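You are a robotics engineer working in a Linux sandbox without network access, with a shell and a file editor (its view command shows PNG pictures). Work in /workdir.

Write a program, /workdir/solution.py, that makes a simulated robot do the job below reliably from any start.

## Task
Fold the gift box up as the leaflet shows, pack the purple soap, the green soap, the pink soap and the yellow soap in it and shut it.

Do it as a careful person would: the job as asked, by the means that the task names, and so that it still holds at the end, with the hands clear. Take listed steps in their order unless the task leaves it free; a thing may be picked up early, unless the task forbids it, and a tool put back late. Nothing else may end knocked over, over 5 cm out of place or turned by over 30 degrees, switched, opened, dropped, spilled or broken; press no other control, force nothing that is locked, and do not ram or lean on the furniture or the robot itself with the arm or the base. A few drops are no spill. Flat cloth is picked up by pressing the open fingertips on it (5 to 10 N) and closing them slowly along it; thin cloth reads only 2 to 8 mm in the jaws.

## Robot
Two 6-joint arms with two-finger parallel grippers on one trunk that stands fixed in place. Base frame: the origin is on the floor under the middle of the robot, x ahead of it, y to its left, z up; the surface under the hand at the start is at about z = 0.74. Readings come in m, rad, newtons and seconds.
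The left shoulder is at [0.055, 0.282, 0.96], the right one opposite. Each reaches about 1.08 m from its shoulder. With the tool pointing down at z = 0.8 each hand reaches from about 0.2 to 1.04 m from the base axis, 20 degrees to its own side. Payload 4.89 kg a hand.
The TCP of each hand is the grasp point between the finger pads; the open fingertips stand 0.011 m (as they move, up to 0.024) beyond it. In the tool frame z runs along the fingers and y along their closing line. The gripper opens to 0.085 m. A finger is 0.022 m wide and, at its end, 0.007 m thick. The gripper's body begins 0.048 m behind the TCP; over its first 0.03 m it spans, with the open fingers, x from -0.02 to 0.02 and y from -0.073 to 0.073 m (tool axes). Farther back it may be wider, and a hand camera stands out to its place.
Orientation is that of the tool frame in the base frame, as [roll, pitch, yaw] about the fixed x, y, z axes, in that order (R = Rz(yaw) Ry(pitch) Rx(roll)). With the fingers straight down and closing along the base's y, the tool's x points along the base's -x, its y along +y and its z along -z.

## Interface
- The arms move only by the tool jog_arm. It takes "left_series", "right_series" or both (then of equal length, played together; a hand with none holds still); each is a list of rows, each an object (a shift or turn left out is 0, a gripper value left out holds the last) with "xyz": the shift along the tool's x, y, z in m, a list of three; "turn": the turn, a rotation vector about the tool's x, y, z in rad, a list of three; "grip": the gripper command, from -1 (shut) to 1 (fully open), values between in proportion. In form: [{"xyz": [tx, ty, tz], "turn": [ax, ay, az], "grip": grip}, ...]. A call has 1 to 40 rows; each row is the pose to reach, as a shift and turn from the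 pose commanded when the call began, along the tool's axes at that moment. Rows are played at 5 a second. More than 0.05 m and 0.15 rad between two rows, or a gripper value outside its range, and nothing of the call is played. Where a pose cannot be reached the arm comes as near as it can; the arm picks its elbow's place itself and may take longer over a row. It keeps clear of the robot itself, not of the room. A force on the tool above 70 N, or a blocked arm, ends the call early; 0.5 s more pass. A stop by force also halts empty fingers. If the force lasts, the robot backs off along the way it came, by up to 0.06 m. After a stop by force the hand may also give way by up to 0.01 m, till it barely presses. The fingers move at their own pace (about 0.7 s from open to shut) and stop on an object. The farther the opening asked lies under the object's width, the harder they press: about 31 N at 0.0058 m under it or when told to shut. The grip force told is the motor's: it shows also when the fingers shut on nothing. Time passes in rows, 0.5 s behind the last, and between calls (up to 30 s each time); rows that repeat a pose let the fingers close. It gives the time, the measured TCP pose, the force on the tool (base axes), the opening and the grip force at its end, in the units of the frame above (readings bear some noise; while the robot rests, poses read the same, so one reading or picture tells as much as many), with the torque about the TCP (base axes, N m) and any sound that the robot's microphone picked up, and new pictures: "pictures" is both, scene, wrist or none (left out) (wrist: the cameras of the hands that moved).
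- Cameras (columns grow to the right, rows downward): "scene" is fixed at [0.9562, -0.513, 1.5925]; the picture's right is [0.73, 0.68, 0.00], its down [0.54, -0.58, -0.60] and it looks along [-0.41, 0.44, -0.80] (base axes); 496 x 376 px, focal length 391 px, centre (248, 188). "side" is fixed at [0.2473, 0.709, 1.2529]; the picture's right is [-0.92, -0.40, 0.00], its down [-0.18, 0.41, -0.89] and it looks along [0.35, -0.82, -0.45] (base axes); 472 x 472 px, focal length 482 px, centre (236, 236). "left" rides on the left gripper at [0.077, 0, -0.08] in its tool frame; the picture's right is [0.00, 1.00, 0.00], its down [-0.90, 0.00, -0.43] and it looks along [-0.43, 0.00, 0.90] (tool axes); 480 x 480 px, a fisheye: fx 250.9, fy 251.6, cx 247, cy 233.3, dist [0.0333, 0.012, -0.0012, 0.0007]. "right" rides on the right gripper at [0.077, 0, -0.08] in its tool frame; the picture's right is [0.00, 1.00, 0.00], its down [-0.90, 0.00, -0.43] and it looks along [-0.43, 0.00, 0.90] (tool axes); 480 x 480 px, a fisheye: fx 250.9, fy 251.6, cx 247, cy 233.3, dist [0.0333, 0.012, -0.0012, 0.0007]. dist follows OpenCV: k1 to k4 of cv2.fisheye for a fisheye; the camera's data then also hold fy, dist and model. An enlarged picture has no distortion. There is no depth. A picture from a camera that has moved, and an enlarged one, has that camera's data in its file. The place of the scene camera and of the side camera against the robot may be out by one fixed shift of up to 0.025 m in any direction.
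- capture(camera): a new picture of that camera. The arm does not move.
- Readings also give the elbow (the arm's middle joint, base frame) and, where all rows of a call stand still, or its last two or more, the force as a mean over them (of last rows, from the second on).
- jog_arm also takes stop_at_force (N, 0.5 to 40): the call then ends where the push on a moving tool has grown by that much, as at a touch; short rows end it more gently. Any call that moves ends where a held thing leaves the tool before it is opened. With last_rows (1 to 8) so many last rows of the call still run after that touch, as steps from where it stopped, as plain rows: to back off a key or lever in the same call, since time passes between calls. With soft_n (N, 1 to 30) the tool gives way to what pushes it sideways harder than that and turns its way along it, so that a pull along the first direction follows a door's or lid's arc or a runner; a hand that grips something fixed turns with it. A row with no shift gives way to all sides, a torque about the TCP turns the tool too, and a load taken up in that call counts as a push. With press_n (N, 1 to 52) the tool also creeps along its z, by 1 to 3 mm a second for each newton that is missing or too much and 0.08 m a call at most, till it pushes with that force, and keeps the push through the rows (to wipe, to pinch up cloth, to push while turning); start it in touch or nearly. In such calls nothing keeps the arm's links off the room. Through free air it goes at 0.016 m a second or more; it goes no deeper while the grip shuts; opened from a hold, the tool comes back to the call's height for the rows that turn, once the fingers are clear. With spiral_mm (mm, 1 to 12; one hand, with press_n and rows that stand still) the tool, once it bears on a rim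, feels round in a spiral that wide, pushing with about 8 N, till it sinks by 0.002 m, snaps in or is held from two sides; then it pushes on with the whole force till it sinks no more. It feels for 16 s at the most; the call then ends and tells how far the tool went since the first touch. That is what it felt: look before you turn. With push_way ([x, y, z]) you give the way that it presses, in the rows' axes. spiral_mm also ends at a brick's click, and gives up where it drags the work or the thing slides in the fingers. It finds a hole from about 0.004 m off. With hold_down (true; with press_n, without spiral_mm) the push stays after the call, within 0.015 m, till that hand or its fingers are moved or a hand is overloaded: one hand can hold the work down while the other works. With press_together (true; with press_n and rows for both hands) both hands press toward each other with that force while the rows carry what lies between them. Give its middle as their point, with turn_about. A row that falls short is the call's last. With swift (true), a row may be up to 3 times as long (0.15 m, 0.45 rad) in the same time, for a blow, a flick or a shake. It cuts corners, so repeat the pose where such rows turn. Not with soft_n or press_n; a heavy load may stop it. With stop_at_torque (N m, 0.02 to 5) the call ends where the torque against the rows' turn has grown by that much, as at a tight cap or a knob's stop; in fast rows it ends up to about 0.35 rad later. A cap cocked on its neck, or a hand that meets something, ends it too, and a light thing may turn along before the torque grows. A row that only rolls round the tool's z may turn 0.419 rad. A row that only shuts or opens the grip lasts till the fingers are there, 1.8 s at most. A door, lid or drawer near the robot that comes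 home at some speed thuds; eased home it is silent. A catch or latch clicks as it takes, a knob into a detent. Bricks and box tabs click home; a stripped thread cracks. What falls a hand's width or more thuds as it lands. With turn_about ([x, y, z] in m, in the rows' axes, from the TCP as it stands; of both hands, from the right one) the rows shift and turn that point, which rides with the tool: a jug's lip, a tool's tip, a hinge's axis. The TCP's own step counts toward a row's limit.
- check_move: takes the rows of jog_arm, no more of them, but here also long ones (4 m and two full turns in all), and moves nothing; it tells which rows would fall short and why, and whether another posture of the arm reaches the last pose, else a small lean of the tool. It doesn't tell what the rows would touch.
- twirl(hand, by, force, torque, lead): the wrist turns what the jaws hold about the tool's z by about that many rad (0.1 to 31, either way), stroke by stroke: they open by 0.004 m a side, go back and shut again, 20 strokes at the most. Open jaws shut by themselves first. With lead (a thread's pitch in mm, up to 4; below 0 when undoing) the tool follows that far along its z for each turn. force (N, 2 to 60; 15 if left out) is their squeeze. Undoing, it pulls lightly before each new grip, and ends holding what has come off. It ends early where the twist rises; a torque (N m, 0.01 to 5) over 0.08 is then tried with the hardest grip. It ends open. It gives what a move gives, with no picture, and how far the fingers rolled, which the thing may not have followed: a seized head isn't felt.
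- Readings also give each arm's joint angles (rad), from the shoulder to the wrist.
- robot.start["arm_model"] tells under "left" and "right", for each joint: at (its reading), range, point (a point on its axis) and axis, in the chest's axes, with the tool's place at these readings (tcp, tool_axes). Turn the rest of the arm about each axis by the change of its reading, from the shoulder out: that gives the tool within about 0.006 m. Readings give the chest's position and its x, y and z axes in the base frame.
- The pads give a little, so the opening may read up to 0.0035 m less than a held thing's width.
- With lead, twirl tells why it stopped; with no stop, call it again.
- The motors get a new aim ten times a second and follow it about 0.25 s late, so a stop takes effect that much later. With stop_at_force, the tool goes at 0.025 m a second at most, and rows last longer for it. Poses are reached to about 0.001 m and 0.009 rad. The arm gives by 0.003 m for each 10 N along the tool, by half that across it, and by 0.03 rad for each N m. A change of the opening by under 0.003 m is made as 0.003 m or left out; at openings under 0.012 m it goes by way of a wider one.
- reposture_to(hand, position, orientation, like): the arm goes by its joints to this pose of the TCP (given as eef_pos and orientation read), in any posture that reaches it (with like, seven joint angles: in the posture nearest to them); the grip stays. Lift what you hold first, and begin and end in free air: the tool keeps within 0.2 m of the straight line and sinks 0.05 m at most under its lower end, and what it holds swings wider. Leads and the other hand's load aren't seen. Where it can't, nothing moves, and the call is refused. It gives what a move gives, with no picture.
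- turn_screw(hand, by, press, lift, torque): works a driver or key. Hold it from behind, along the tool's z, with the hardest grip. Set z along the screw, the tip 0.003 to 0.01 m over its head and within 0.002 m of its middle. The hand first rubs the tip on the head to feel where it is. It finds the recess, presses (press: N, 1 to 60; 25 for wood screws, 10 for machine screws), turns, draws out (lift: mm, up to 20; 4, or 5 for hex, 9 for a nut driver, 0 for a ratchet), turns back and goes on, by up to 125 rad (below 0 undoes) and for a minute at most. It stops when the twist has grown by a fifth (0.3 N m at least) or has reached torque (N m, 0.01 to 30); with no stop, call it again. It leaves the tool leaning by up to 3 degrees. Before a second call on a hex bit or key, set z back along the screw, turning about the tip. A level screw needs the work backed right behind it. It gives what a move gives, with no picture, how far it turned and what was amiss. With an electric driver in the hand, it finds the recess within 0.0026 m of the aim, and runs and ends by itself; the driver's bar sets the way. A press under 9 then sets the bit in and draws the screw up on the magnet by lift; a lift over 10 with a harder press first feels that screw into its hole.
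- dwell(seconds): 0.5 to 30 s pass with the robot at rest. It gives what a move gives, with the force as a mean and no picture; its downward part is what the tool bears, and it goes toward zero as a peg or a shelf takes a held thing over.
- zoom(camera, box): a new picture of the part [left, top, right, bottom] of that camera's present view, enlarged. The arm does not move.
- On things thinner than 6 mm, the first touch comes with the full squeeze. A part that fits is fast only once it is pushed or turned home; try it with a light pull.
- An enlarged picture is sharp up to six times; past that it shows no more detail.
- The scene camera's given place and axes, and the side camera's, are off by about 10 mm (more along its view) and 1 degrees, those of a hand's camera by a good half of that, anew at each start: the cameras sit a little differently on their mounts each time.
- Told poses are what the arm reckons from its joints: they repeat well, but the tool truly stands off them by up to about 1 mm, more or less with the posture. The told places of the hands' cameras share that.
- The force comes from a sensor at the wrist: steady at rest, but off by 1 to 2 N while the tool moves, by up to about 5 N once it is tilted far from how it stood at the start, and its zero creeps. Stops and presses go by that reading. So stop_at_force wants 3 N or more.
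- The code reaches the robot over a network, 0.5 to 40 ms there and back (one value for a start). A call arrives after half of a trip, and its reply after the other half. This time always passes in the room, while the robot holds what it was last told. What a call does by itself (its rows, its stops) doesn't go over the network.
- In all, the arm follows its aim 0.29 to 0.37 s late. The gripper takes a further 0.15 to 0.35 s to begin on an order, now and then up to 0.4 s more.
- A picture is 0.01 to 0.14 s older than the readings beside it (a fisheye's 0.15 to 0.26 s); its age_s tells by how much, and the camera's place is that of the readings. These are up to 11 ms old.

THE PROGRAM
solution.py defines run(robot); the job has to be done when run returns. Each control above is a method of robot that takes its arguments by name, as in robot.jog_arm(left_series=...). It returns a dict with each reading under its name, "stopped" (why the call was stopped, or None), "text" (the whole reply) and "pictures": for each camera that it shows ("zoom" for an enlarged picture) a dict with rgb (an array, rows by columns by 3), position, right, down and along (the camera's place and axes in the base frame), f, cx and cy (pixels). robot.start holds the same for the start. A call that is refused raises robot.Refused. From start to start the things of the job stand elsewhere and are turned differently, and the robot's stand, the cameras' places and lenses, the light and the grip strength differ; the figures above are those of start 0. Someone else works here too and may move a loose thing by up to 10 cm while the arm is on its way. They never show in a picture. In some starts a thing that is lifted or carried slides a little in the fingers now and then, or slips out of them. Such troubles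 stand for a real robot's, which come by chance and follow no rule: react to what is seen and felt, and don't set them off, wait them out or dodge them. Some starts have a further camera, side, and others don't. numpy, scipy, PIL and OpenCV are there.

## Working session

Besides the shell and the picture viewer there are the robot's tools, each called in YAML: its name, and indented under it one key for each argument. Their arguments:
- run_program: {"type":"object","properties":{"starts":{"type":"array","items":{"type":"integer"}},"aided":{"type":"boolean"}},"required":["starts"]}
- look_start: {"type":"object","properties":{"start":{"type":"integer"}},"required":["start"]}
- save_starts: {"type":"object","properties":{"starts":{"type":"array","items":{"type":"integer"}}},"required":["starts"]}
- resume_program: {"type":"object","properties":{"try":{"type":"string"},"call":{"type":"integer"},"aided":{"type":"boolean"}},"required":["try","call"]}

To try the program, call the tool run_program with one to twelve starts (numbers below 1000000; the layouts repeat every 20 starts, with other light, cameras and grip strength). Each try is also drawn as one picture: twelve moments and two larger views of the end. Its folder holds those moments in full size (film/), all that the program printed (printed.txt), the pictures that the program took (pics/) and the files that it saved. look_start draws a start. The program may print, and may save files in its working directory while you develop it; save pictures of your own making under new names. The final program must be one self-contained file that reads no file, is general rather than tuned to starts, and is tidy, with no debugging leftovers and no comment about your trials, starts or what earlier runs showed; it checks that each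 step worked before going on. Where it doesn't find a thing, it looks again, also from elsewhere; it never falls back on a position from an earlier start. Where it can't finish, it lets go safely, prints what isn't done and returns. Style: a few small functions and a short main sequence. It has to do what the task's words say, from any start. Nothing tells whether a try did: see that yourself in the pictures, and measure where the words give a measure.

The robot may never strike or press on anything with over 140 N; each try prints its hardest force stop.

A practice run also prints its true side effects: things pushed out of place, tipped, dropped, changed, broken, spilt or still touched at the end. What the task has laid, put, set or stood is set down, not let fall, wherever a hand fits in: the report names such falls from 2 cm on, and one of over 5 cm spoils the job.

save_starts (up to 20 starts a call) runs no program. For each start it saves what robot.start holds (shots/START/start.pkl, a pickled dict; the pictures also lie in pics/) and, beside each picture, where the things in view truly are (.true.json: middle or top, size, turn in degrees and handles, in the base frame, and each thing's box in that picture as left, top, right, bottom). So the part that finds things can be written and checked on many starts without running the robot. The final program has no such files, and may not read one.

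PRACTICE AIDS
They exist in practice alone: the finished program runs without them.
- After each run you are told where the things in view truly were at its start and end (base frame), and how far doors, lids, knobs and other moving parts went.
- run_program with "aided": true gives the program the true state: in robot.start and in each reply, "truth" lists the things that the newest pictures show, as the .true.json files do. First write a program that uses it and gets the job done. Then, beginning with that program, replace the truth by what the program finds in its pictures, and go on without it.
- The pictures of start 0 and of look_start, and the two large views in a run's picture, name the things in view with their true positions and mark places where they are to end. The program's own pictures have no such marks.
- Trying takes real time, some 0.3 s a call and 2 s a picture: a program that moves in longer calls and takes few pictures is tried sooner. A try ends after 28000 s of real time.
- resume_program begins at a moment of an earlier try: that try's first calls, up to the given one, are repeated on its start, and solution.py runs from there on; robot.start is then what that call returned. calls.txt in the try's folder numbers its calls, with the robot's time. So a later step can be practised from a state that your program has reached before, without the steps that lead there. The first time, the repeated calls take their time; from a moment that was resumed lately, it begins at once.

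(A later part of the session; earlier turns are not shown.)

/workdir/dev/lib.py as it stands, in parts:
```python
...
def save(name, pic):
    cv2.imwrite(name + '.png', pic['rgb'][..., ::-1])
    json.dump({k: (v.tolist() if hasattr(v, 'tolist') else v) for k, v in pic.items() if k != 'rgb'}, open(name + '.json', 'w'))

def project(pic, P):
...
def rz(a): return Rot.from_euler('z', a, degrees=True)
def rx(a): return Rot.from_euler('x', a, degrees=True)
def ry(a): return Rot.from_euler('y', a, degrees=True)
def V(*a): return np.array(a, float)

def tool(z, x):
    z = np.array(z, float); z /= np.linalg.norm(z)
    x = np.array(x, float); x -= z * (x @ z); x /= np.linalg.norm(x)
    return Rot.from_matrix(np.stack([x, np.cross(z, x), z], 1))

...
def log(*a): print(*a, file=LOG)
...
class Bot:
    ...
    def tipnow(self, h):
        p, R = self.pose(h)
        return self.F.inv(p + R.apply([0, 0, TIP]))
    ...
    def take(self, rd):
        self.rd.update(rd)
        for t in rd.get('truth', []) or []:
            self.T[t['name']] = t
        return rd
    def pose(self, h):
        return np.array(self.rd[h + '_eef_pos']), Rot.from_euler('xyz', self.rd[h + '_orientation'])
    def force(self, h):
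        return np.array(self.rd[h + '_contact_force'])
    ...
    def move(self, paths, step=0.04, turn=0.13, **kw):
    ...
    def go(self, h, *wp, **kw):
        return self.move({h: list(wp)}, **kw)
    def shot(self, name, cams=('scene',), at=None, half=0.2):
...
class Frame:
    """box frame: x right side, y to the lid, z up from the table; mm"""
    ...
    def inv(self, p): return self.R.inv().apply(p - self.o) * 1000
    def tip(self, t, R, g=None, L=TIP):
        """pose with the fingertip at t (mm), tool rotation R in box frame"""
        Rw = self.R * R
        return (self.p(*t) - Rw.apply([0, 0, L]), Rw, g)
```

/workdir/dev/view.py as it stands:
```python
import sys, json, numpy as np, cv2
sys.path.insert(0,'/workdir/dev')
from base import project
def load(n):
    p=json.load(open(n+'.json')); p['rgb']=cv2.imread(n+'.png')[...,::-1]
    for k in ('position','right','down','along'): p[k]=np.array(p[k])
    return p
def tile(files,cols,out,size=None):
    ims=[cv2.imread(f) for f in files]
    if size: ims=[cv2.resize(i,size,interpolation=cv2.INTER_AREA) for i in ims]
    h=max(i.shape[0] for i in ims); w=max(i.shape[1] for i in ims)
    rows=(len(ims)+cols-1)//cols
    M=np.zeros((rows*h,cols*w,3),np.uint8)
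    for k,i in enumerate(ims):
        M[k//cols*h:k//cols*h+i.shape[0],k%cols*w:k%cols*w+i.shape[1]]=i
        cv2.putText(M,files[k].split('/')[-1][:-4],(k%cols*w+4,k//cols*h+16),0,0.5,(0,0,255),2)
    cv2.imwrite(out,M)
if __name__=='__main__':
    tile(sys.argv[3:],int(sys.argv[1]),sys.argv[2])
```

```bash
cd /workdir && cat > dev/e1.py <<'E'
def run(robot):
    B = Bot(robot)
    b = B.T['gift box']; F = B.F = Frame(b['centre'], b['yaw'])
    st = B.st
    RL = rx(30) * tool([0, 0, -1], [0, -1, 0])
    RR = tool([0, 0, -1], [0, 1, 0])
    B.move({'left': [F.tip((-20, -10, 120), RL, -1), F.tip((-20, -10, 15), RL, -1)], 'right': [F.tip((160, 0, 120), RR, -1), F.tip((150, 0, 15), RR, -1)]})
    B.go('left', F.tip((-20, -10, -5), RL), stop_at_force=4); st('left', 'touch')
    rd = B.take(robot.jog_arm(left_series=[{}] * 6, press_n=20, hold_down=True, push_way=RL.inv().apply([0,0,-1]).tolist())); st('left', 'hold')
    B.go('right', F.tip((150, 0, -5), RR), stop_at_force=3, step=0.002); st('right', 'touch')
    z = B.tipnow('right')[2] + 0.4
    B.go('right', F.tip((150, 0, z), RR)); st('right', 'up')
    way = RR.inv().apply([-1, 0, 0]).tolist()
    B.take(robot.jog_arm(right_series=[{}] * 8, press_n=5, push_way=way)); st('right', 'edge')
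    B.shot('c', ('right',))
    x = B.tipnow('right')[0]
    B.go('right', F.tip((x-1, 0, z + 8), RR), F.tip((x-3, 0, z + 16), RR), step=0.003, press_n=5, push_way=way); st('right', 'lift')
    B.shot('c', ('right',))
    if B.T['gift box right side']['now'] < 5: return
    for x, dz in ((120, 16), (140, 16), (110, 20), (135, 20), (95, 25), (130, 25), (85, 25), (130, 25), (75, 25), (130, 25), (65, 25), (130, 25)):
        B.go('right', F.tip((x, 0, z + dz), RR), step=0.005); st('right', 'push')
        B.shot('d', ('right',))
    B.take(robot.dwell(seconds=20)); B.shot('d', ('right',))
E
cat dev/lib.py dev/e1.py > solution.py
```

```text
(no output)
```

run_program:
  starts: [14]
  aided: true

```text
start 14: the program ran to its end; ended at 15 s after 9 calls; force stops 0; side effects: gift box is still touched; picture: runs/007_start14/film.png
truly, at the start (base frame, m): gift box middle [0.63, -0.003, 0.741], turned -175.0 degrees; soap middle [0.632, 0.318, 0.75], turned -167.0 degrees; gift box inside top [0.63, -0.004, 0.742], turned -175.0 degrees; soap middle [0.743, 0.394, 0.75], turned -17.0 degrees; soap middle [0.758, -0.332, 0.75], turned 34.0 degrees; soap middle [0.61, -0.435, 0.75], turned -143.0 degrees; gift box inner wall middle [0.616, 0.158, 0.741], turned to -0.0 degrees (shut 90.0, open 0.0); gift box lid flap middle [0.656, -0.308, 0.741], turned to 0.0 degrees (shut 90.0, open 0.0); gift box wall top middle [0.618, 0.131, 0.741], turned to -0.0 degrees (shut 90.0, open 0.0); gift box front wall middle [0.621, 0.102, 0.741], turned to -0.0 degrees (shut 90.0, open 0.0); gift box right front ear middle [0.509, 0.094, 0.741], turned to -0.0 degrees (shut 90.0, open 0.0); gift box lid middle [0.648, -0.21, 0.741], turned to 0.0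 degrees (shut 90.0, open 0.0); gift box right lid wing middle [0.545, -0.222, 0.741], turned to 0.0 degrees (shut 90.0, open 0.0); gift box left front ear middle [0.732, 0.113, 0.741], turned to -0.0 degrees (shut 90.0, open 0.0); gift box left lid wing middle [0.75, -0.205, 0.741], turned to 0.0 degrees (shut 90.0, open 0.0); gift box back wall middle [0.639, -0.108, 0.741], turned to -0.0 degrees (shut 90.0, open 0.0)
truly, at the end (base frame, m): gift box middle [0.631, -0.003, 0.741], turned -175.0 degrees; soap middle [0.632, 0.318, 0.75], turned -167.0 degrees; gift box inside top [0.631, -0.004, 0.742], turned -175.0 degrees; soap middle [0.743, 0.394, 0.75], turned -17.0 degrees; soap middle [0.758, -0.332, 0.75], turned 34.0 degrees; soap middle [0.61, -0.435, 0.75], turned -143.0 degrees; gift box right side middle [0.519, -0.013, 0.741], turned to 0.1 degrees (shut 90.0, open 0.0); gift box front wall middle [0.622, 0.102, 0.741], turned to 0.0 degrees (shut 90.0, open 0.0); gift box left side middle [0.743, 0.007, 0.741], turned to 0.0 degrees (shut 90.0, open 0.0); gift box right back ear middle [0.529, -0.117, 0.741], turned to 0.0 degrees (shut 90.0, open 0.0); gift box right front ear middle [0.51, 0.093, 0.741], turned to 0.0 degrees (shut 90.0, open 0.0); gift box wall top middle [0.619, 0.13, 0.741], turned to -0.0 degrees (shut 90.0, open 0.0); gift box left front ear middle [0.733, 0.113, 0.741], turned to 0.0 degrees (shut 90.0, open 0.0); gift box back wall middle [0.64, -0.108, 0.741], turned to 0.0 degrees (shut 90.0, open 0.0); gift box inner wall middle [0.617, 0.158, 0.741], turned to -0.0 degrees (shut 90.0, open 0.0); gift box left back ear middle [0.751, -0.098, 0.741], turned to 0.0 degrees (shut 90.0, open 0.0)
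truly, parts that move: gift box inner wall turns from 90 (shut) to 0 (open) degrees: -0 at the start, -0 to -0 on the way, -0 at the end; gift box lid flap turns from 90 (shut) to 0 (open) degrees: 0 at the start, 0 to 0 on the way, 0 at the end; gift box wall top turns from 90 (shut) to 0 (open) degrees: -0 at the start, -0 to -0 on the way, -0 at the end; gift box front wall turns from 90 (shut) to 0 (open) degrees: -0 at the start, -0 to -0 on the way, 0 at the end; gift box right front ear turns from 90 (shut) to 0 (open) degrees: -0 at the start, -0 to -0 on the way, 0 at the end; gift box lid turns from 90 (shut) to 0 (open) degrees: 0 at the start, 0 to 0 on the way, 0 at the end; gift box right lid wing turns from 90 (shut) to 0 (open) degrees: 0 at the start, 0 to 0 on the way, 0 at the end; gift box left front ear turns from 90 (shut) to 0 (open) degrees: -0 at the start, -0 to -0 on the way, 0 at the end
```

```bash
cd /workdir && d=$(ls -d runs/* | tail -1); cat $d/log.txt
```

```text
  5.2 touch l tip [-19.7  -9.8   6.9] F [0.4 0.5 2.8] gap 0.0 stopped in row 1 (left hand): the force on the tool changed by as much 
  7.1 hold l tip [-19.8  -9.8   6.5] F [ 4.5 -1.2 19.7] gap 0.0  
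  9.8 touch r tip [150.6   0.4   0.4] F [-0.3 -0.2 -0.1] gap 0.0 stopped in row 11 (right hand): the force on the tool changed by as mu 
 10.7 up r tip [149.4  -0.    0.8] F [-0.4  0.1  0.3] gap 0.0  
 13.0 edge r tip [142.4  -0.3   0.8] F [4.2 0.1 0.1] gap 0.0  
   v00 c  box [0.63, -0.003, 0.741] -175.0 tilt 0
 14.9 lift r tip [138.8   0.1  16.6] F [ 0.2  0.1 -0.2] gap 0.0  
   v01 c  box [0.631, -0.003, 0.741] -175.0 tilt 0
```

```bash
cd /workdir && cat > dev/e1.py <<'E'
def run(robot):
    B = Bot(robot)
    b = B.T['gift box']; F = B.F = Frame(b['centre'], b['yaw'])
    st = B.st
    RL = rx(30) * tool([0, 0, -1], [0, -1, 0])
    RR = tool([0, 0, -1], [0, 1, 0])
    B.move({'left': [F.tip((-20, -10, 120), RL, -1), F.tip((-20, -10, 15), RL, -1)], 'right': [F.tip((160, 0, 120), RR, -1), F.tip((150, 0, 15), RR, -1)]})
    B.go('left', F.tip((-20, -10, -5), RL), stop_at_force=4); st('left', 'touch')
    rd = B.take(robot.jog_arm(left_series=[{}] * 6, press_n=25, hold_down=True, push_way=RL.inv().apply([0,0,-1]).tolist())); st('left', 'hold')
    way = RR.inv().apply([-1, 0, 0]).tolist()
    for pre in (0.5, 1.0, 1.5):
        B.go('right', F.tip((152, 0, 15), RR), F.tip((152, 0, 5), RR))
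        B.go('right', F.tip((152, 0, -5), RR), stop_at_force=3, step=0.002); st('right', 'touch')
        z = B.tipnow('right')[2] + 0.2
        B.take(robot.jog_arm(right_series=[{}] * 12, press_n=6, push_way=way)); st('right', 'edge')
        x, _, z = B.tipnow('right')
        L = 52
        for seg in ((0, 3, 6, 9), (12, 15, 18), (22, 26, 30), (35, 40, 45)):
            if seg[0] == 0: wp = [F.tip((x - pre - L * (1 - np.cos(a)), 0, z + L * np.sin(a)), RR) for a in np.radians(seg)]
            else:
                x1, _, z1 = B.tipnow('right'); a0 = np.radians(last)
                wp = [F.tip((x1 - L * (np.cos(a0) - np.cos(a)), 0, z1 + L * (np.sin(a) - np.sin(a0))), RR) for a in np.radians(seg)]
            last = seg[-1]
            B.go('right', *wp); st('right', 'arc')
            B.shot('c', ('right',))
            if B.T['gift box right side']['now'] < 3: break
        if B.T['gift box right side']['now'] > 30: break
    else: return
    B.go('right', F.tip((110, 0, 35), RR), F.tip((100, 0, 25), RR), step=0.005)
    for x, dz in ((100, 25), (130, 20), (140, 15), (85, 25), (130, 25), (75, 25), (130, 25), (65, 25), (130, 25)):
        B.go('right', F.tip((x, 0, dz), RR), step=0.005); st('right', 'push')
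        B.shot('d', ('right',))
    B.take(robot.dwell(seconds=20)); B.shot('d', ('right',))
E
cat dev/lib.py dev/e1.py > solution.py
```

```text
(no output)
```

run_program:
  starts: [14]
  aided: true

```text
start 14: the program ran to its end; ended at 76 s after 46 calls; force stops 1, the hardest at 82 N; side effects: gift box is still touched; picture: runs/008_start14/film.png
truly, at the start (base frame, m): gift box middle [0.63, -0.003, 0.741], turned -175.0 degrees; soap middle [0.632, 0.318, 0.75], turned -167.0 degrees; gift box inside top [0.63, -0.004, 0.742], turned -175.0 degrees; soap middle [0.743, 0.394, 0.75], turned -17.0 degrees; soap middle [0.758, -0.332, 0.75], turned 34.0 degrees; soap middle [0.61, -0.435, 0.75], turned -143.0 degrees; gift box inner wall middle [0.616, 0.158, 0.741], turned to -0.0 degrees (shut 90.0, open 0.0); gift box lid flap middle [0.656, -0.308, 0.741], turned to 0.0 degrees (shut 90.0, open 0.0); gift box wall top middle [0.618, 0.131, 0.741], turned to -0.0 degrees (shut 90.0, open 0.0); gift box front wall middle [0.621, 0.102, 0.741], turned to -0.0 degrees (shut 90.0, open 0.0); gift box right front ear middle [0.509, 0.094, 0.741], turned to -0.0 degrees (shut 90.0, open 0.0); gift box lid middle [0.648, -0.21, 0.741], turned to 0.0 degrees (shut 90.0, open 0.0); gift box right lid wing middle [0.545, -0.222, 0.741], turned to 0.0 degrees (shut 90.0, open 0.0); gift box left front ear middle [0.732, 0.113, 0.741], turned to -0.0 degrees (shut 90.0, open 0.0); gift box left lid wing middle [0.75, -0.205, 0.741], turned to 0.0 degrees (shut 90.0, open 0.0); gift box back wall middle [0.639, -0.108, 0.741], turned to -0.0 degrees (shut 90.0, open 0.0)
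truly, at the end (base frame, m): gift box middle [0.651, -0.003, 0.741], turned -176.0 degrees; soap middle [0.632, 0.318, 0.75], turned -167.0 degrees; gift box inside top [0.651, -0.004, 0.742], turned -176.0 degrees; soap middle [0.743, 0.394, 0.75], turned -17.0 degrees; soap middle [0.762, -0.335, 0.75], turned 37.0 degrees; soap middle [0.61, -0.435, 0.75], turned -143.0 degrees; gift box right side middle [0.551, -0.01, 0.763], turned to 56.6 degrees (shut 90.0, open 0.0); gift box front wall middle [0.644, 0.103, 0.741], turned to 0.0 degrees (shut 90.0, open 0.0); gift box wall top middle [0.642, 0.131, 0.741], turned to -0.0 degrees (shut 90.0, open 0.0); gift box left side middle [0.763, 0.005, 0.741], turned to 0.0 degrees (shut 90.0, open 0.0); gift box right back ear middle [0.558, -0.114, 0.762], turned to 0.0 degrees (shut 90.0, open 0.0); gift box right front ear middle [0.544, 0.097, 0.763], turned to 0.0 degrees (shut 90.0, open 0.0); gift box back wall middle [0.658, -0.108, 0.741], turned to 0.0 degrees (shut 90.0, open 0.0); gift box left front ear middle [0.755, 0.111, 0.741], turned to 0.0 degrees (shut 90.0, open 0.0); gift box inner wall middle [0.64, 0.159, 0.741], turned to -0.0 degrees (shut 90.0, open 0.0); gift box left back ear middle [0.769, -0.1, 0.741], turned to 0.0 degrees (shut 90.0, open 0.0)
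truly, parts that move: gift box inner wall turns from 90 (shut) to 0 (open) degrees: -0 at the start, -0 to -0 on the way, -0 at the end; gift box lid flap turns from 90 (shut) to 0 (open) degrees: 0 at the start, 0 to 0 on the way, 0 at the end; gift box wall top turns from 90 (shut) to 0 (open) degrees: -0 at the start, -0 to -0 on the way, -0 at the end; gift box front wall turns from 90 (shut) to 0 (open) degrees: -0 at the start, -0 to -0 on the way, 0 at the end; gift box right front ear turns from 90 (shut) to 0 (open) degrees: -0 at the start, -0 to -0 on the way, 0 at the end; gift box lid turns from 90 (shut) to 0 (open) degrees: 0 at the start, 0 to 0 on the way, 0 at the end; gift box right lid wing turns from 90 (shut) to 0 (open) degrees: 0 at the start, 0 to 0 on the way, 0 at the end; gift box left front ear turns from 90 (shut) to 0 (open) degrees: -0 at the start, -0 to -0 on the way, 0 at the end
```

```bash
cd /workdir && d=$(ls -d runs/* | tail -1); cat $d/log.txt
```

```text
  5.3 touch l tip [-19.9 -10.    7. ] F [0.4 0.7 3. ] gap 0.0 stopped in row 1 (left hand): the force on the tool changed by as much 
  7.2 hold l tip [-19.9 -10.    6.5] F [ 5.8 -0.5 24.5] gap 0.0  
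  9.8 touch r tip [152.6   0.1   0.4] F [-0.6  0.2  0.3] gap 0.0 stopped in row 5 (right hand): the force on the tool changed by as muc 
 12.9 edge r tip [142.6   0.5   0.5] F [ 5.2 -0.1  0.3] gap 0.0  
 14.4 arc r tip [141.6   0.2   7.6] F [ 4.6 -0.4 -0.9] gap 0.0  
   v00 c RS=8 box [0.631, -0.003, 0.741] -175.0 tilt 0
 15.8 arc r tip [139.7  -0.   14.8] F [ 4.4  0.9 -1.2] gap 0.0  
   v01 c RS=15.9 box [0.631, -0.003, 0.741] -175.0 tilt 0
 17.1 arc r tip [133.7  -0.1  26.3] F [-0.2  0.1 -0.7] gap 0.0  
   v02 c RS=3.9 box [0.631, -0.003, 0.741] -175.0 tilt 0
 18.6 arc r tip [125.7   0.1  37. ] F [-0.1  0.  -0.3] gap 0.0  
   v03 c RS=3.9 box [0.631, -0.003, 0.741] -175.0 tilt 0
 21.3 touch r tip [152.3  -0.2   0.6] F [-0.2  0.   0.4] gap 0.0 stopped in row 5 (right hand): the force on the tool changed by as muc 
 24.4 edge r tip [141.6  -0.1   0.7] F [3.6 0.9 0.1] gap 0.0  
 25.9 arc r tip [140.7   0.    7.4] F [ 4.5 -0.4 -0.4] gap 0.0  
   v04 c RS=12 box [0.631, -0.003, 0.741] -175.0 tilt 0
 27.3 arc r tip [138.4   0.   15.3] F [ 3.7 -0.4 -0.9] gap 0.0  
   v05 c RS=21.2 box [0.631, -0.003, 0.741] -175.0 tilt 0
 28.6 arc r tip [133.2   0.1  25.6] F [ 2.   0.5 -1.7] gap 0.0  
   v06 c RS=34 box [0.631, -0.003, 0.741] -175.0 tilt 0
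 29.9 arc r tip [124.4  -0.1  36.4] F [ 1.  -0.6 -1.9] gap 0.0  
   v07 c RS=49.4 box [0.631, -0.003, 0.741] -175.0 tilt 0
 33.2 push r tip [95.3 -0.6 47.1] F [2.5 0.2 3.9] gap 0.0 stopped in row 4 (right hand): the force on the tool passed its limit  
   v08 d RS=83.3 box [0.633, -0.003, 0.741] -175.0 tilt 0
 35.8 push r tip [129.5   0.5  18.7] F [-0.5 -0.3  0.5] gap 0.0  
   v09 d RS=28.1 box [0.643, -0.003, 0.741] -175.0 tilt 0
 37.1 push r tip [140.9  -0.3  15.3] F [-0.9 -0.3 -0.1] gap 0.0  
   v10 d RS=31.8 box [0.643, -0.003, 0.741] -175.0 tilt 0
 40.2 push r tip [84.9 -0.  24.9] F [ 1.4 -0.4 -0.3] gap 0.0  
   v11 d RS=89.8 box [0.645, -0.003, 0.741] -176.0 tilt 0
 43.0 push r tip [129.4   0.   25. ] F [-0.7 -0.  -0.2] gap 0.0  
   v12 d RS=45.2 box [0.645, -0.003, 0.741] -176.0 tilt 0
 45.9 push r tip [76.1 -0.1 24.8] F [ 2.1 -0.1 -0.9] gap 0.0  
   v13 d RS=103.6 box [0.645, -0.003, 0.741] -176.0 tilt 0
 48.9 push r tip [129.3   0.3  25.8] F [-0.7  0.1 -0.1] gap 0.0  
   v14 d RS=50.9 box [0.645, -0.003, 0.741] -176.0 tilt 0
 52.2 push r tip [65.2  0.8 24.2] F [ 2.3 -0.5  0.9] gap 0.0  
   v15 d RS=111.5 box [0.651, -0.003, 0.741] -176.0 tilt 0
 55.6 push r tip [129.7  -0.4  25.2] F [-1.   0.4  0.4] gap 0.0  
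   v16 d RS=56.6 box [0.651, -0.003, 0.741] -176.0 tilt 0
   v17 d RS=56.6 box [0.651, -0.003, 0.741] -176.0 tilt 0
```

```bash
cd /workdir && cat > dev/e2.py <<'E'
def run(robot):
    B = Bot(robot)
    # right gripper photographed by the left camera
    P = V(0.55, -0.15, 0.95)
    RL = tool([0, -np.cos(np.radians(25.4)), np.sin(np.radians(25.4))], [0, 0, 1])
    cam = P + V(0, 0.42, 0.10)
    pl = cam - RL.apply([0.077, 0, -0.08])
    RL = tool([0, -np.cos(np.radians(25.4)), -np.sin(np.radians(25.4))], [0, 0, -1])
    pl = cam - RL.apply([0.077, 0, -0.08])
    RL = tool([0.0, -np.cos(np.radians(40)), -np.sin(np.radians(40))], [0, 0, -1])
    pl = cam - RL.apply([0.077, 0, -0.08])
    B.move({'left': [(pl, RL, 1)], 'right': [(P, tool([0, 0, -1], [0, -1, 0]), -1)]})
    k = 0
    for R, g in ((tool([0, 0, -1], [0, -1, 0]), -1), (tool([0, 0, -1], [0, -1, 0]), 0), (tool([0, 0, -1], [0, -1, 0]), 1), (tool([0, 0, -1], [-1, 0, 0]), -1)):
        B.go('right', (P, R, g), (P, R, g), (P, R, g), (P, R, g))
        pic = B.take(robot.capture(camera='left'))['pictures']['left']
        save('f%d' % k, pic)
        for j, (dz, w) in enumerate(((0.02, 45), (0.12, 100))):
            u = project(pic, P + V(0, 0, dz))[0]
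            save('g%d_%d' % (k, j), robot.zoom(camera='left', box=[int(u[0] - w), max(0,int(u[1] - w)), int(u[0] + w), int(u[1] + w)])['pictures']['zoom'])
        p, Rm = B.pose('right')
        json.dump([p.tolist(), Rm.as_matrix().tolist(), B.rd['right_finger_gap']], open('pose%d.json' % k, 'w'))
        k += 1
E
cat dev/lib.py dev/e2.py > solution.py
```

```text
(no output)
```

run_program:
  starts: [14]

```text
start 14: the program ran to its end; ended at 13 s after 17 calls; force stops 0; side effects: none; picture: runs/009_start14/film.png
truly, at the start (base frame, m): gift box middle [0.63, -0.003, 0.741], turned -175.0 degrees; soap middle [0.632, 0.318, 0.75], turned -167.0 degrees; gift box inside top [0.63, -0.004, 0.742], turned -175.0 degrees; soap middle [0.743, 0.394, 0.75], turned -17.0 degrees; soap middle [0.758, -0.332, 0.75], turned 34.0 degrees; soap middle [0.61, -0.435, 0.75], turned -143.0 degrees; gift box inner wall middle [0.616, 0.158, 0.741], turned to -0.0 degrees (shut 90.0, open 0.0); gift box lid flap middle [0.656, -0.308, 0.741], turned to 0.0 degrees (shut 90.0, open 0.0); gift box wall top middle [0.618, 0.131, 0.741], turned to -0.0 degrees (shut 90.0, open 0.0); gift box front wall middle [0.621, 0.102, 0.741], turned to -0.0 degrees (shut 90.0, open 0.0); gift box right front ear middle [0.509, 0.094, 0.741], turned to -0.0 degrees (shut 90.0, open 0.0); gift box lid middle [0.648, -0.21, 0.741], turned to 0.0 degrees (shut 90.0, open 0.0); gift box right lid wing middle [0.545, -0.222, 0.741], turned to 0.0 degrees (shut 90.0, open 0.0); gift box left front ear middle [0.732, 0.113, 0.741], turned to -0.0 degrees (shut 90.0, open 0.0); gift box left lid wing middle [0.75, -0.205, 0.741], turned to 0.0 degrees (shut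 90.0, open 0.0); gift box back wall middle [0.639, -0.108, 0.741], turned to -0.0 degrees (shut 90.0, open 0.0)
truly, at the end (base frame, m): gift box middle [0.63, -0.003, 0.741], turned -175.0 degrees; soap middle [0.632, 0.318, 0.75], turned -167.0 degrees; gift box inside top [0.63, -0.004, 0.742], turned -175.0 degrees; soap middle [0.743, 0.394, 0.75], turned -17.0 degrees; soap middle [0.758, -0.332, 0.75], turned 34.0 degrees; soap middle [0.61, -0.435, 0.75], turned -143.0 degrees; gift box right back ear middle [0.527, -0.117, 0.741], turned to 0.0 degrees (shut 90.0, open 0.0); gift box right lid wing middle [0.545, -0.222, 0.741], turned to 0.0 degrees (shut 90.0, open 0.0); gift box back wall middle [0.639, -0.108, 0.741], turned to -0.0 degrees (shut 90.0, open 0.0); gift box lid middle [0.648, -0.21, 0.741], turned to 0.0 degrees (shut 90.0, open 0.0); gift box right side middle [0.518, -0.013, 0.741], turned to -0.0 degrees (shut 90.0, open 0.0); gift box lid flap middle [0.656, -0.308, 0.741], turned to 0.0 degrees (shut 90.0, open 0.0); gift box left back ear middle [0.75, -0.098, 0.741], turned to 0.0 degrees (shut 90.0, open 0.0); gift box left lid wing middle [0.75, -0.205, 0.741], turned to 0.0 degrees (shut 90.0, open 0.0); gift box right front ear middle [0.509, 0.094, 0.741], turned to -0.0 degrees (shut 90.0, open 0.0); gift box left side middle [0.742, 0.007, 0.741], turned to -0.0 degrees (shut 90.0, open 0.0)
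truly, parts that move: gift box inner wall turns from 90 (shut) to 0 (open) degrees: -0 at the start, -0 to -0 on the way, -0 at the end; gift box lid flap turns from 90 (shut) to 0 (open) degrees: 0 at the start, 0 to 0 on the way, 0 at the end; gift box wall top turns from 90 (shut) to 0 (open) degrees: -0 at the start, -0 to -0 on the way, -0 at the end; gift box front wall turns from 90 (shut) to 0 (open) degrees: -0 at the start, -0 to -0 on the way, -0 at the end; gift box right front ear turns from 90 (shut) to 0 (open) degrees: -0 at the start, -0 to -0 on the way, -0 at the end; gift box lid turns from 90 (shut) to 0 (open) degrees: 0 at the start, 0 to 0 on the way, 0 at the end; gift box right lid wing turns from 90 (shut) to 0 (open) degrees: 0 at the start, 0 to 0 on the way, 0 at the end; gift box left front ear turns from 90 (shut) to 0 (open) degrees: -0 at the start, -0 to -0 on the way, -0 at the end
```

```bash
cd /workdir && d=$(ls -d runs/* | tail -1); python3 - $d <<'E'
import sys; sys.path.insert(0,'/workdir/dev')
from view import *
d=sys.argv[1]+'/'
out=[]
for k in range(4):
    p,R,g=json.load(open(d+'pose%d.json'%k)); p=np.array(p); R=np.array(R); print(p,g)
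    S=2.2; us=np.arange(-100,110,1/S); zs=np.arange(-230,40,1/S)
    U,Z=np.meshgrid(us,zs)
    ax=R[:,1] if k<3 else R[:,0]
    P=p+U[...,None]*ax/1000+Z[...,None]*R[:,2]/1000
    O=np.zeros(U.shape+(3,),np.uint8)
    for n in ('f%d'%k,'g%d_1'%k,'g%d_0'%k):
        pc=load(d+n); q=project(pc,P.reshape(-1,3)).reshape(*U.shape,2).astype(np.float32)
        im=cv2.remap(pc['rgb'],q[...,0],q[...,1],cv2.INTER_CUBIC)
        m=(q[...,0]>1)&(q[...,1]>1)&(q[...,0]<pc['rgb'].shape[1]-2)&(q[...,1]<pc['rgb'].shape[0]-2); O[m]=im[m]
    O=np.ascontiguousarray((255*(O[...,::-1]/255.)**0.6).astype(np.uint8))
    for z in range(-220,40,20):
        cv2.line(O,(0,int((z+230)*S)),(10,int((z+230)*S)),(0,0,255)); cv2.putText(O,str(z),(12,int((z+230)*S)+4),0,0.35,(0,0,255))
    for u in range(-80,110,20):
        cv2.line(O,(int((u+100)*S),O.shape[0]-10),(int((u+100)*S),O.shape[0]),(0,0,255)); cv2.putText(O,str(u),(int((u+100)*S)-8,O.shape[0]-12),0,0.35,(0,0,255))
    out.append(O)
cv2.imwrite('dev/t.png',np.hstack(out))
E
```

```text
[ 0.5502 -0.1496  0.9499] 0.0
[ 0.5499 -0.1504  0.9504] 0.0424
[ 0.5498 -0.1505  0.9499] 0.0851
[ 0.5503 -0.1497  0.9501] 0.0
```

View /workdir/dev/t.png

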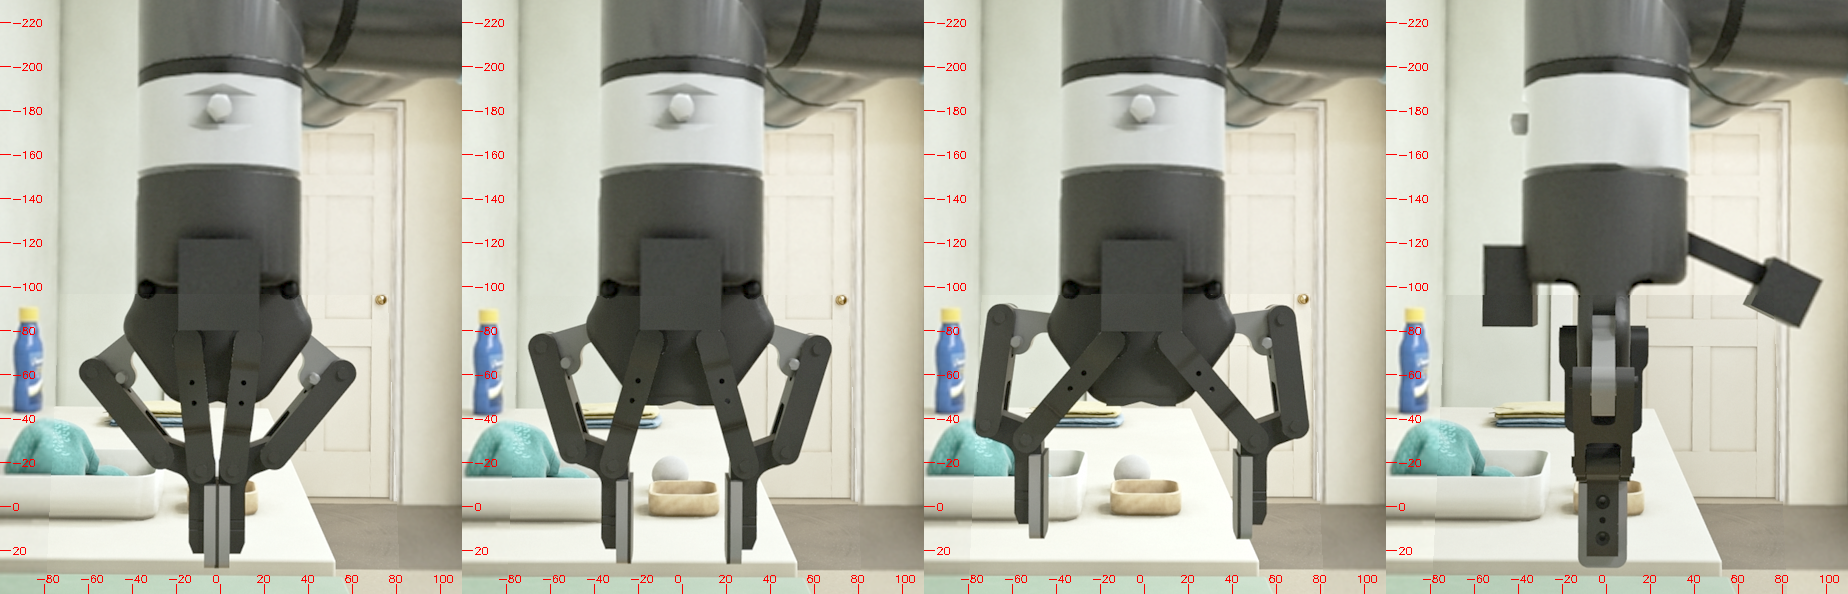

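```bash
cd /workdir && cat > dev/e1.py <<'E'
def run(robot):
    B = Bot(robot)
    b = B.T['gift box']; F = B.F = Frame(b['centre'], b['yaw'])
    st = B.st
    RL = rx(30) * tool([0, 0, -1], [0, -1, 0])
    RR = tool([0, 0, -1], [1, 0, 0])
    B.move({'left': [F.tip((-30, -30, 120), RL, -1), F.tip((-30, -30, 15), RL, -1)], 'right': [F.tip((160, 0, 120), RR, -1), F.tip((156, 0, 15), RR, -1)]})
    B.go('left', F.tip((-30, -30, -5), RL), stop_at_force=4); st('left', 'touch')
    rd = B.take(robot.jog_arm(left_series=[{}] * 6, press_n=25, hold_down=True, push_way=RL.inv().apply([0,0,-1]).tolist())); st('left', 'hold')
    way = RR.inv().apply([-1, 0, 0]).tolist()
    for pre in (0.5, 1.0, 1.5):
        B.go('right', F.tip((156, 0, 15), RR), F.tip((156, 0, 5), RR))
        B.go('right', F.tip((156, 0, -5), RR), stop_at_force=3, step=0.002); st('right', 'touch')
        B.take(robot.jog_arm(right_series=[{}] * 12, press_n=8, push_way=way)); st('right', 'edge')
        x, _, z = B.tipnow('right')
        L = 52
        for seg in ((0, 3, 6, 9), (12, 15, 18), (22, 26, 30), (35, 40, 45)):
            if seg[0] == 0: wp = [F.tip((x - pre - L * (1 - np.cos(a)), 0, z + L * np.sin(a)), RR) for a in np.radians(seg)]
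            else:
                x1, _, z1 = B.tipnow('right'); a0 = np.radians(last)
                wp = [F.tip((x1 - L * (np.cos(a0) - np.cos(a)), 0, z1 + L * (np.sin(a) - np.sin(a0))), RR) for a in np.radians(seg)]
            last = seg[-1]
            B.go('right', *wp); st('right', 'arc')
            B.shot('c', ('right',))
            if B.T['gift box right side']['now'] < seg[-1] - 8: break
        if B.T['gift box right side']['now'] > 30: break
    else: return
    def at(a, r=36):
        a = np.radians(a)
        return F.tip((86 + r * np.cos(a) + 12, 0, max(3.5, 1 + r * np.sin(a) + 1)), RR)
    B.go('right', at(90), step=0.005)
    for top, wait in ((90, 0), (90, 15), (120, 0), (140, 0), (160, 0), (170, 0), (180, 0), (180, 10)):
        B.go('right', *[at(a) for a in range(90, top + 1, 10)], step=0.01); st('right', 'push')
        if wait: B.take(robot.dwell(seconds=wait))
        B.shot('d', ('right',))
        B.go('right', *[at(a) for a in range(top, 89, -10)], F.tip((140, 0, 37), RR), step=0.01)
        B.shot('e', ('right',))
    B.take(robot.dwell(seconds=30)); B.shot('d', ('right',))
E
cat dev/lib.py dev/e1.py > solution.py
```

```text
(no output)
```

run_program:
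  starts: [14]
  aided: true

```text
start 14: the program ran to its end; ended at 33 s after 24 calls; force stops 0; side effects: gift box is still touched; picture: runs/010_start14/film.png
truly, at the start (base frame, m): gift box middle [0.63, -0.003, 0.741], turned -175.0 degrees; soap middle [0.632, 0.318, 0.75], turned -167.0 degrees; gift box inside top [0.63, -0.004, 0.742], turned -175.0 degrees; soap middle [0.743, 0.394, 0.75], turned -17.0 degrees; soap middle [0.758, -0.332, 0.75], turned 34.0 degrees; soap middle [0.61, -0.435, 0.75], turned -143.0 degrees; gift box inner wall middle [0.616, 0.158, 0.741], turned to -0.0 degrees (shut 90.0, open 0.0); gift box lid flap middle [0.656, -0.308, 0.741], turned to 0.0 degrees (shut 90.0, open 0.0); gift box wall top middle [0.618, 0.131, 0.741], turned to -0.0 degrees (shut 90.0, open 0.0); gift box front wall middle [0.621, 0.102, 0.741], turned to -0.0 degrees (shut 90.0, open 0.0); gift box right front ear middle [0.509, 0.094, 0.741], turned to -0.0 degrees (shut 90.0, open 0.0); gift box lid middle [0.648, -0.21, 0.741], turned to 0.0 degrees (shut 90.0, open 0.0); gift box right lid wing middle [0.545, -0.222, 0.741], turned to 0.0 degrees (shut 90.0, open 0.0); gift box left front ear middle [0.732, 0.113, 0.741], turned to -0.0 degrees (shut 90.0, open 0.0); gift box left lid wing middle [0.75, -0.205, 0.741], turned to 0.0 degrees (shut 90.0, open 0.0); gift box back wall middle [0.639, -0.108, 0.741], turned to -0.0 degrees (shut 90.0, open 0.0)
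truly, at the end (base frame, m): gift box middle [0.634, -0.003, 0.741], turned -174.0 degrees; soap middle [0.632, 0.318, 0.75], turned -167.0 degrees; gift box inside top [0.634, -0.004, 0.742], turned -174.0 degrees; soap middle [0.743, 0.394, 0.75], turned -17.0 degrees; soap middle [0.758, -0.332, 0.75], turned 34.0 degrees; soap middle [0.61, -0.435, 0.75], turned -143.0 degrees; gift box right side middle [0.522, -0.014, 0.741], turned to 0.0 degrees (shut 90.0, open 0.0); gift box front wall middle [0.623, 0.102, 0.741], turned to 0.0 degrees (shut 90.0, open 0.0); gift box left side middle [0.745, 0.008, 0.741], turned to 0.0 degrees (shut 90.0, open 0.0); gift box wall top middle [0.621, 0.13, 0.741], turned to -0.0 degrees (shut 90.0, open 0.0); gift box left front ear middle [0.734, 0.114, 0.741], turned to 0.0 degrees (shut 90.0, open 0.0); gift box right front ear middle [0.512, 0.092, 0.741], turned to 0.0 degrees (shut 90.0, open 0.0); gift box right back ear middle [0.533, -0.118, 0.741], turned to 0.0 degrees (shut 90.0, open 0.0); gift box inner wall middle [0.618, 0.158, 0.741], turned to -0.0 degrees (shut 90.0, open 0.0); gift box back wall middle [0.644, -0.108, 0.741], turned to 0.0 degrees (shut 90.0, open 0.0); gift box left back ear middle [0.755, -0.097, 0.741], turned to 0.0 degrees (shut 90.0, open 0.0)
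truly, parts that move: gift box inner wall turns from 90 (shut) to 0 (open) degrees: -0 at the start, -0 to -0 on the way, -0 at the end; gift box lid flap turns from 90 (shut) to 0 (open) degrees: 0 at the start, 0 to 0 on the way, 0 at the end; gift box wall top turns from 90 (shut) to 0 (open) degrees: -0 at the start, -0 to -0 on the way, -0 at the end; gift box front wall turns from 90 (shut) to 0 (open) degrees: -0 at the start, -0 to -0 on the way, 0 at the end; gift box right front ear turns from 90 (shut) to 0 (open) degrees: -0 at the start, -0 to -0 on the way, 0 at the end; gift box lid turns from 90 (shut) to 0 (open) degrees: 0 at the start, 0 to 0 on the way, 0 at the end; gift box right lid wing turns from 90 (shut) to 0 (open) degrees: 0 at the start, 0 to 0 on the way, 0 at the end; gift box left front ear turns from 90 (shut) to 0 (open) degrees: -0 at the start, -0 to -0 on the way, 0 at the end
```

```bash
cd /workdir && d=$(ls -d runs/* | tail -1); cat $d/log.txt
```

```text
  5.1 touch l tip [-30.3 -29.7   7. ] F [0.  0.5 2.4] gap 0.0 stopped in row 1 (left hand): the force on the tool changed by as much 
  7.0 hold l tip [-30.7 -29.6   6.4] F [ 6.4 -1.1 26.7] gap 0.0  
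  9.5 touch r tip [155.8  -0.1   0.3] F [-0.  -0.2  0.3] gap 0.0 stopped in row 5 (right hand): the force on the tool changed by as muc 
 12.6 edge r tip [146.5   0.7   0.3] F [6.5 0.3 1. ] gap 0.0  
 14.1 arc r tip [146.1  -0.1   6.5] F [ 8.1  2.3 -0.7] gap 0.0  
   v00 c RS=6.7 box [0.632, -0.003, 0.741] -175.0 tilt 0
 15.4 arc r tip [140.6  -0.4  16.5] F [-0.  -0.1  0. ] gap 0.0  
   v01 c  box [0.632, -0.003, 0.741] -175.0 tilt 0
 18.0 touch r tip [156.6  -0.1   0.4] F [-0.6  0.2  0.5] gap 0.0 stopped in row 4 (right hand): the force on the tool changed by as muc 
 21.1 edge r tip [145.8   0.    0.4] F [7.7 1.1 1.3] gap 0.0  
 22.6 arc r tip [145.    0.3   7.2] F [ 8.3  1.8 -0.7] gap 0.0  
   v02 c RS=7.5 box [0.633, -0.003, 0.741] -175.0 tilt 0
 23.9 arc r tip [139.4  -0.5  16.4] F [-0.1 -0.3  0. ] gap 0.0  
   v03 c  box [0.633, -0.003, 0.741] -175.0 tilt 0
 26.6 touch r tip [157.1  -0.4   0.2] F [-0.3 -0.2  0.3] gap 0.0 stopped in row 5 (right hand): the force on the tool changed by as muc 
 29.7 edge r tip [145.5   0.1   0.6] F [9.7 0.9 1.6] gap 0.0  
 31.2 arc r tip [144.5   0.5   6.4] F [ 8.7  2.3 -0.8] gap 0.0  
   v04 c RS=6.9 box [0.634, -0.003, 0.741] -174.0 tilt 0
 32.5 arc r tip [138.8  -0.7  16.5] F [-0.4  0.1 -0.6] gap 0.0  
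   v05 c  box [0.634, -0.003, 0.741] -174.0 tilt 0
```

```bash
cd /workdir && cat > dev/e1.py <<'E'
def run(robot):
    B = Bot(robot)
    b = B.T['gift box']; F = B.F = Frame(b['centre'], b['yaw'])
    st = B.st
    RL = rx(30) * tool([0, 0, -1], [0, -1, 0])
    RX = tool([0, 0, -1], [1, 0, 0]); RY = tool([0, 0, -1], [0, 1, 0])
    B.move({'left': [F.tip((-50, -30, 120), RL, -1), F.tip((-50, -30, 15), RL, -1)], 'right': [F.tip((160, 0, 120), RY, -1), F.tip((156, 0, 15), RY, -1)]})
    B.go('left', F.tip((-50, -30, -5), RL), stop_at_force=4)
    rd = B.take(robot.jog_arm(left_series=[{}] * 6, press_n=25, hold_down=True, push_way=RL.inv().apply([0,0,-1]).tolist())); st('left', 'hold')
    for name, RR, g, x0, N, roll in (('y', RY, -1, 150, 3, 0), ('y', RY, -1, 150, 5, 0), ('y', RY, -1, 150, 8, 0), ('y+', RY, -1, 150, 6, 1), ('y-', RY, -1, 150, 6, -1), ('yc', rz(20) * RY, -1, 154, 6, 0), ('pad', ry(3) * RY, 0.3, 116, 5, 0), ('pad', ry(3) * RY, 0.3, 116, 8, 0), ('pad+', ry(3) * RY, 0.3, 116, 8, 1), ('x', RX, -1, 155, 4, 0), ('x+', RX, -1, 155, 6, 1)):
        B.shot('s', ('right',))
        b = B.T['gift box']; F = B.F = Frame(b['centre'], b['yaw'])
        way = RR.inv().apply([-1, 0, 0]).tolist()
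        B.go('right', F.tip((x0, 0, 25), RR, g), F.tip((x0, 0, 25), RR, g), F.tip((x0, 0, 6), RR))
        B.go('right', F.tip((x0, 0, -5), RR), stop_at_force=3, step=0.002)
        B.take(robot.jog_arm(right_series=[{}] * 12, press_n=N, push_way=way)); st('right', 'edge %s %s' % (name, N))
        x, _, z0 = B.tipnow('right')
        L = 52; last = 0; out = []
        for a in (4, 8, 11, 14):
            p, R = B.pose('right')
            t = B.tipnow('right'); a0, a1 = np.radians([last, a])
            c = V(138 - L * (1 - np.cos(a0)), 0, 1 + L * np.sin(a0))
            d = V(-L * (np.cos(a0) - np.cos(a1)), 0, L * (np.sin(a1) - np.sin(a0)))
            Q = ry(-(a - last) * roll)
            B.go('right', F.tip(c + d + Q.apply(t - c), Q * F.R.inv() * R), step=0.002)
            last = a
            B.take(robot.capture(camera='right'))
            now = B.T['gift box right side']['now']; f = F.R.inv().apply(B.force('right'))
            out.append('%d: dz %.1f card %.1f (%.1f) F %.1f %.1f' % (a, B.tipnow('right')[2] - z0, L * np.sin(np.radians(now)), now, f[0], f[2]))
            if now < 1: break
        log('     ' + ' | '.join(out))
        t = B.tipnow('right')
        B.go('right', F.tip(t + V(8, 0, 0), RR), F.tip(t + V(8, 0, 15), RR))
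E
cat dev/lib.py dev/e1.py > solution.py
```

```text
(no output)
```

run_program:
  starts: [14]
  aided: true

```text
start 14: the program ran to its end; ended at 138 s after 138 calls; force stops 0; side effects: gift box is still touched; picture: runs/011_start14/film.png
truly, at the start (base frame, m): gift box middle [0.63, -0.003, 0.741], turned -175.0 degrees; soap middle [0.632, 0.318, 0.75], turned -167.0 degrees; gift box inside top [0.63, -0.004, 0.742], turned -175.0 degrees; soap middle [0.743, 0.394, 0.75], turned -17.0 degrees; soap middle [0.758, -0.332, 0.75], turned 34.0 degrees; soap middle [0.61, -0.435, 0.75], turned -143.0 degrees; gift box inner wall middle [0.616, 0.158, 0.741], turned to -0.0 degrees (shut 90.0, open 0.0); gift box lid flap middle [0.656, -0.308, 0.741], turned to 0.0 degrees (shut 90.0, open 0.0); gift box wall top middle [0.618, 0.131, 0.741], turned to -0.0 degrees (shut 90.0, open 0.0); gift box front wall middle [0.621, 0.102, 0.741], turned to -0.0 degrees (shut 90.0, open 0.0); gift box right front ear middle [0.509, 0.094, 0.741], turned to -0.0 degrees (shut 90.0, open 0.0); gift box lid middle [0.648, -0.21, 0.741], turned to 0.0 degrees (shut 90.0, open 0.0); gift box right lid wing middle [0.545, -0.222, 0.741], turned to 0.0 degrees (shut 90.0, open 0.0); gift box left front ear middle [0.732, 0.113, 0.741], turned to -0.0 degrees (shut 90.0, open 0.0); gift box left lid wing middle [0.75, -0.205, 0.741], turned to 0.0 degrees (shut 90.0, open 0.0); gift box back wall middle [0.639, -0.108, 0.741], turned to -0.0 degrees (shut 90.0, open 0.0)
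truly, at the end (base frame, m): gift box middle [0.634, -0.003, 0.741], turned -174.0 degrees; soap middle [0.632, 0.318, 0.75], turned -167.0 degrees; gift box inside top [0.634, -0.004, 0.742], turned -174.0 degrees; soap middle [0.743, 0.394, 0.75], turned -17.0 degrees; soap middle [0.758, -0.332, 0.75], turned 34.0 degrees; soap middle [0.61, -0.435, 0.75], turned -143.0 degrees; gift box right side middle [0.523, -0.015, 0.741], turned to -0.0 degrees (shut 90.0, open 0.0); gift box left side middle [0.746, 0.008, 0.741], turned to 0.0 degrees (shut 90.0, open 0.0); gift box front wall middle [0.623, 0.102, 0.741], turned to 0.0 degrees (shut 90.0, open 0.0); gift box left front ear middle [0.734, 0.114, 0.741], turned to 0.0 degrees (shut 90.0, open 0.0); gift box wall top middle [0.62, 0.13, 0.741], turned to -0.0 degrees (shut 90.0, open 0.0); gift box right back ear middle [0.534, -0.119, 0.741], turned to 0.0 degrees (shut 90.0, open 0.0); gift box right front ear middle [0.512, 0.091, 0.741], turned to 0.0 degrees (shut 90.0, open 0.0); gift box inner wall middle [0.618, 0.158, 0.741], turned to -0.0 degrees (shut 90.0, open 0.0); gift box back wall middle [0.645, -0.108, 0.741], turned to 0.0 degrees (shut 90.0, open 0.0); gift box left back ear middle [0.756, -0.096, 0.741], turned to 0.0 degrees (shut 90.0, open 0.0)
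truly, parts that move: gift box inner wall turns from 90 (shut) to 0 (open) degrees: -0 at the start, -0 to -0 on the way, -0 at the end; gift box lid flap turns from 90 (shut) to 0 (open) degrees: 0 at the start, 0 to 0 on the way, 0 at the end; gift box wall top turns from 90 (shut) to 0 (open) degrees: -0 at the start, -0 to -0 on the way, -0 at the end; gift box front wall turns from 90 (shut) to 0 (open) degrees: -0 at the start, -0 to -0 on the way, 0 at the end; gift box right front ear turns from 90 (shut) to 0 (open) degrees: -0 at the start, -0 to -0 on the way, 0 at the end; gift box lid turns from 90 (shut) to 0 (open) degrees: 0 at the start, 0 to 0 on the way, 0 at the end; gift box right lid wing turns from 90 (shut) to 0 (open) degrees: 0 at the start, 0 to 0 on the way, 0 at the end; gift box left front ear turns from 90 (shut) to 0 (open) degrees: -0 at the start, -0 to -0 on the way, 0 at the end
```

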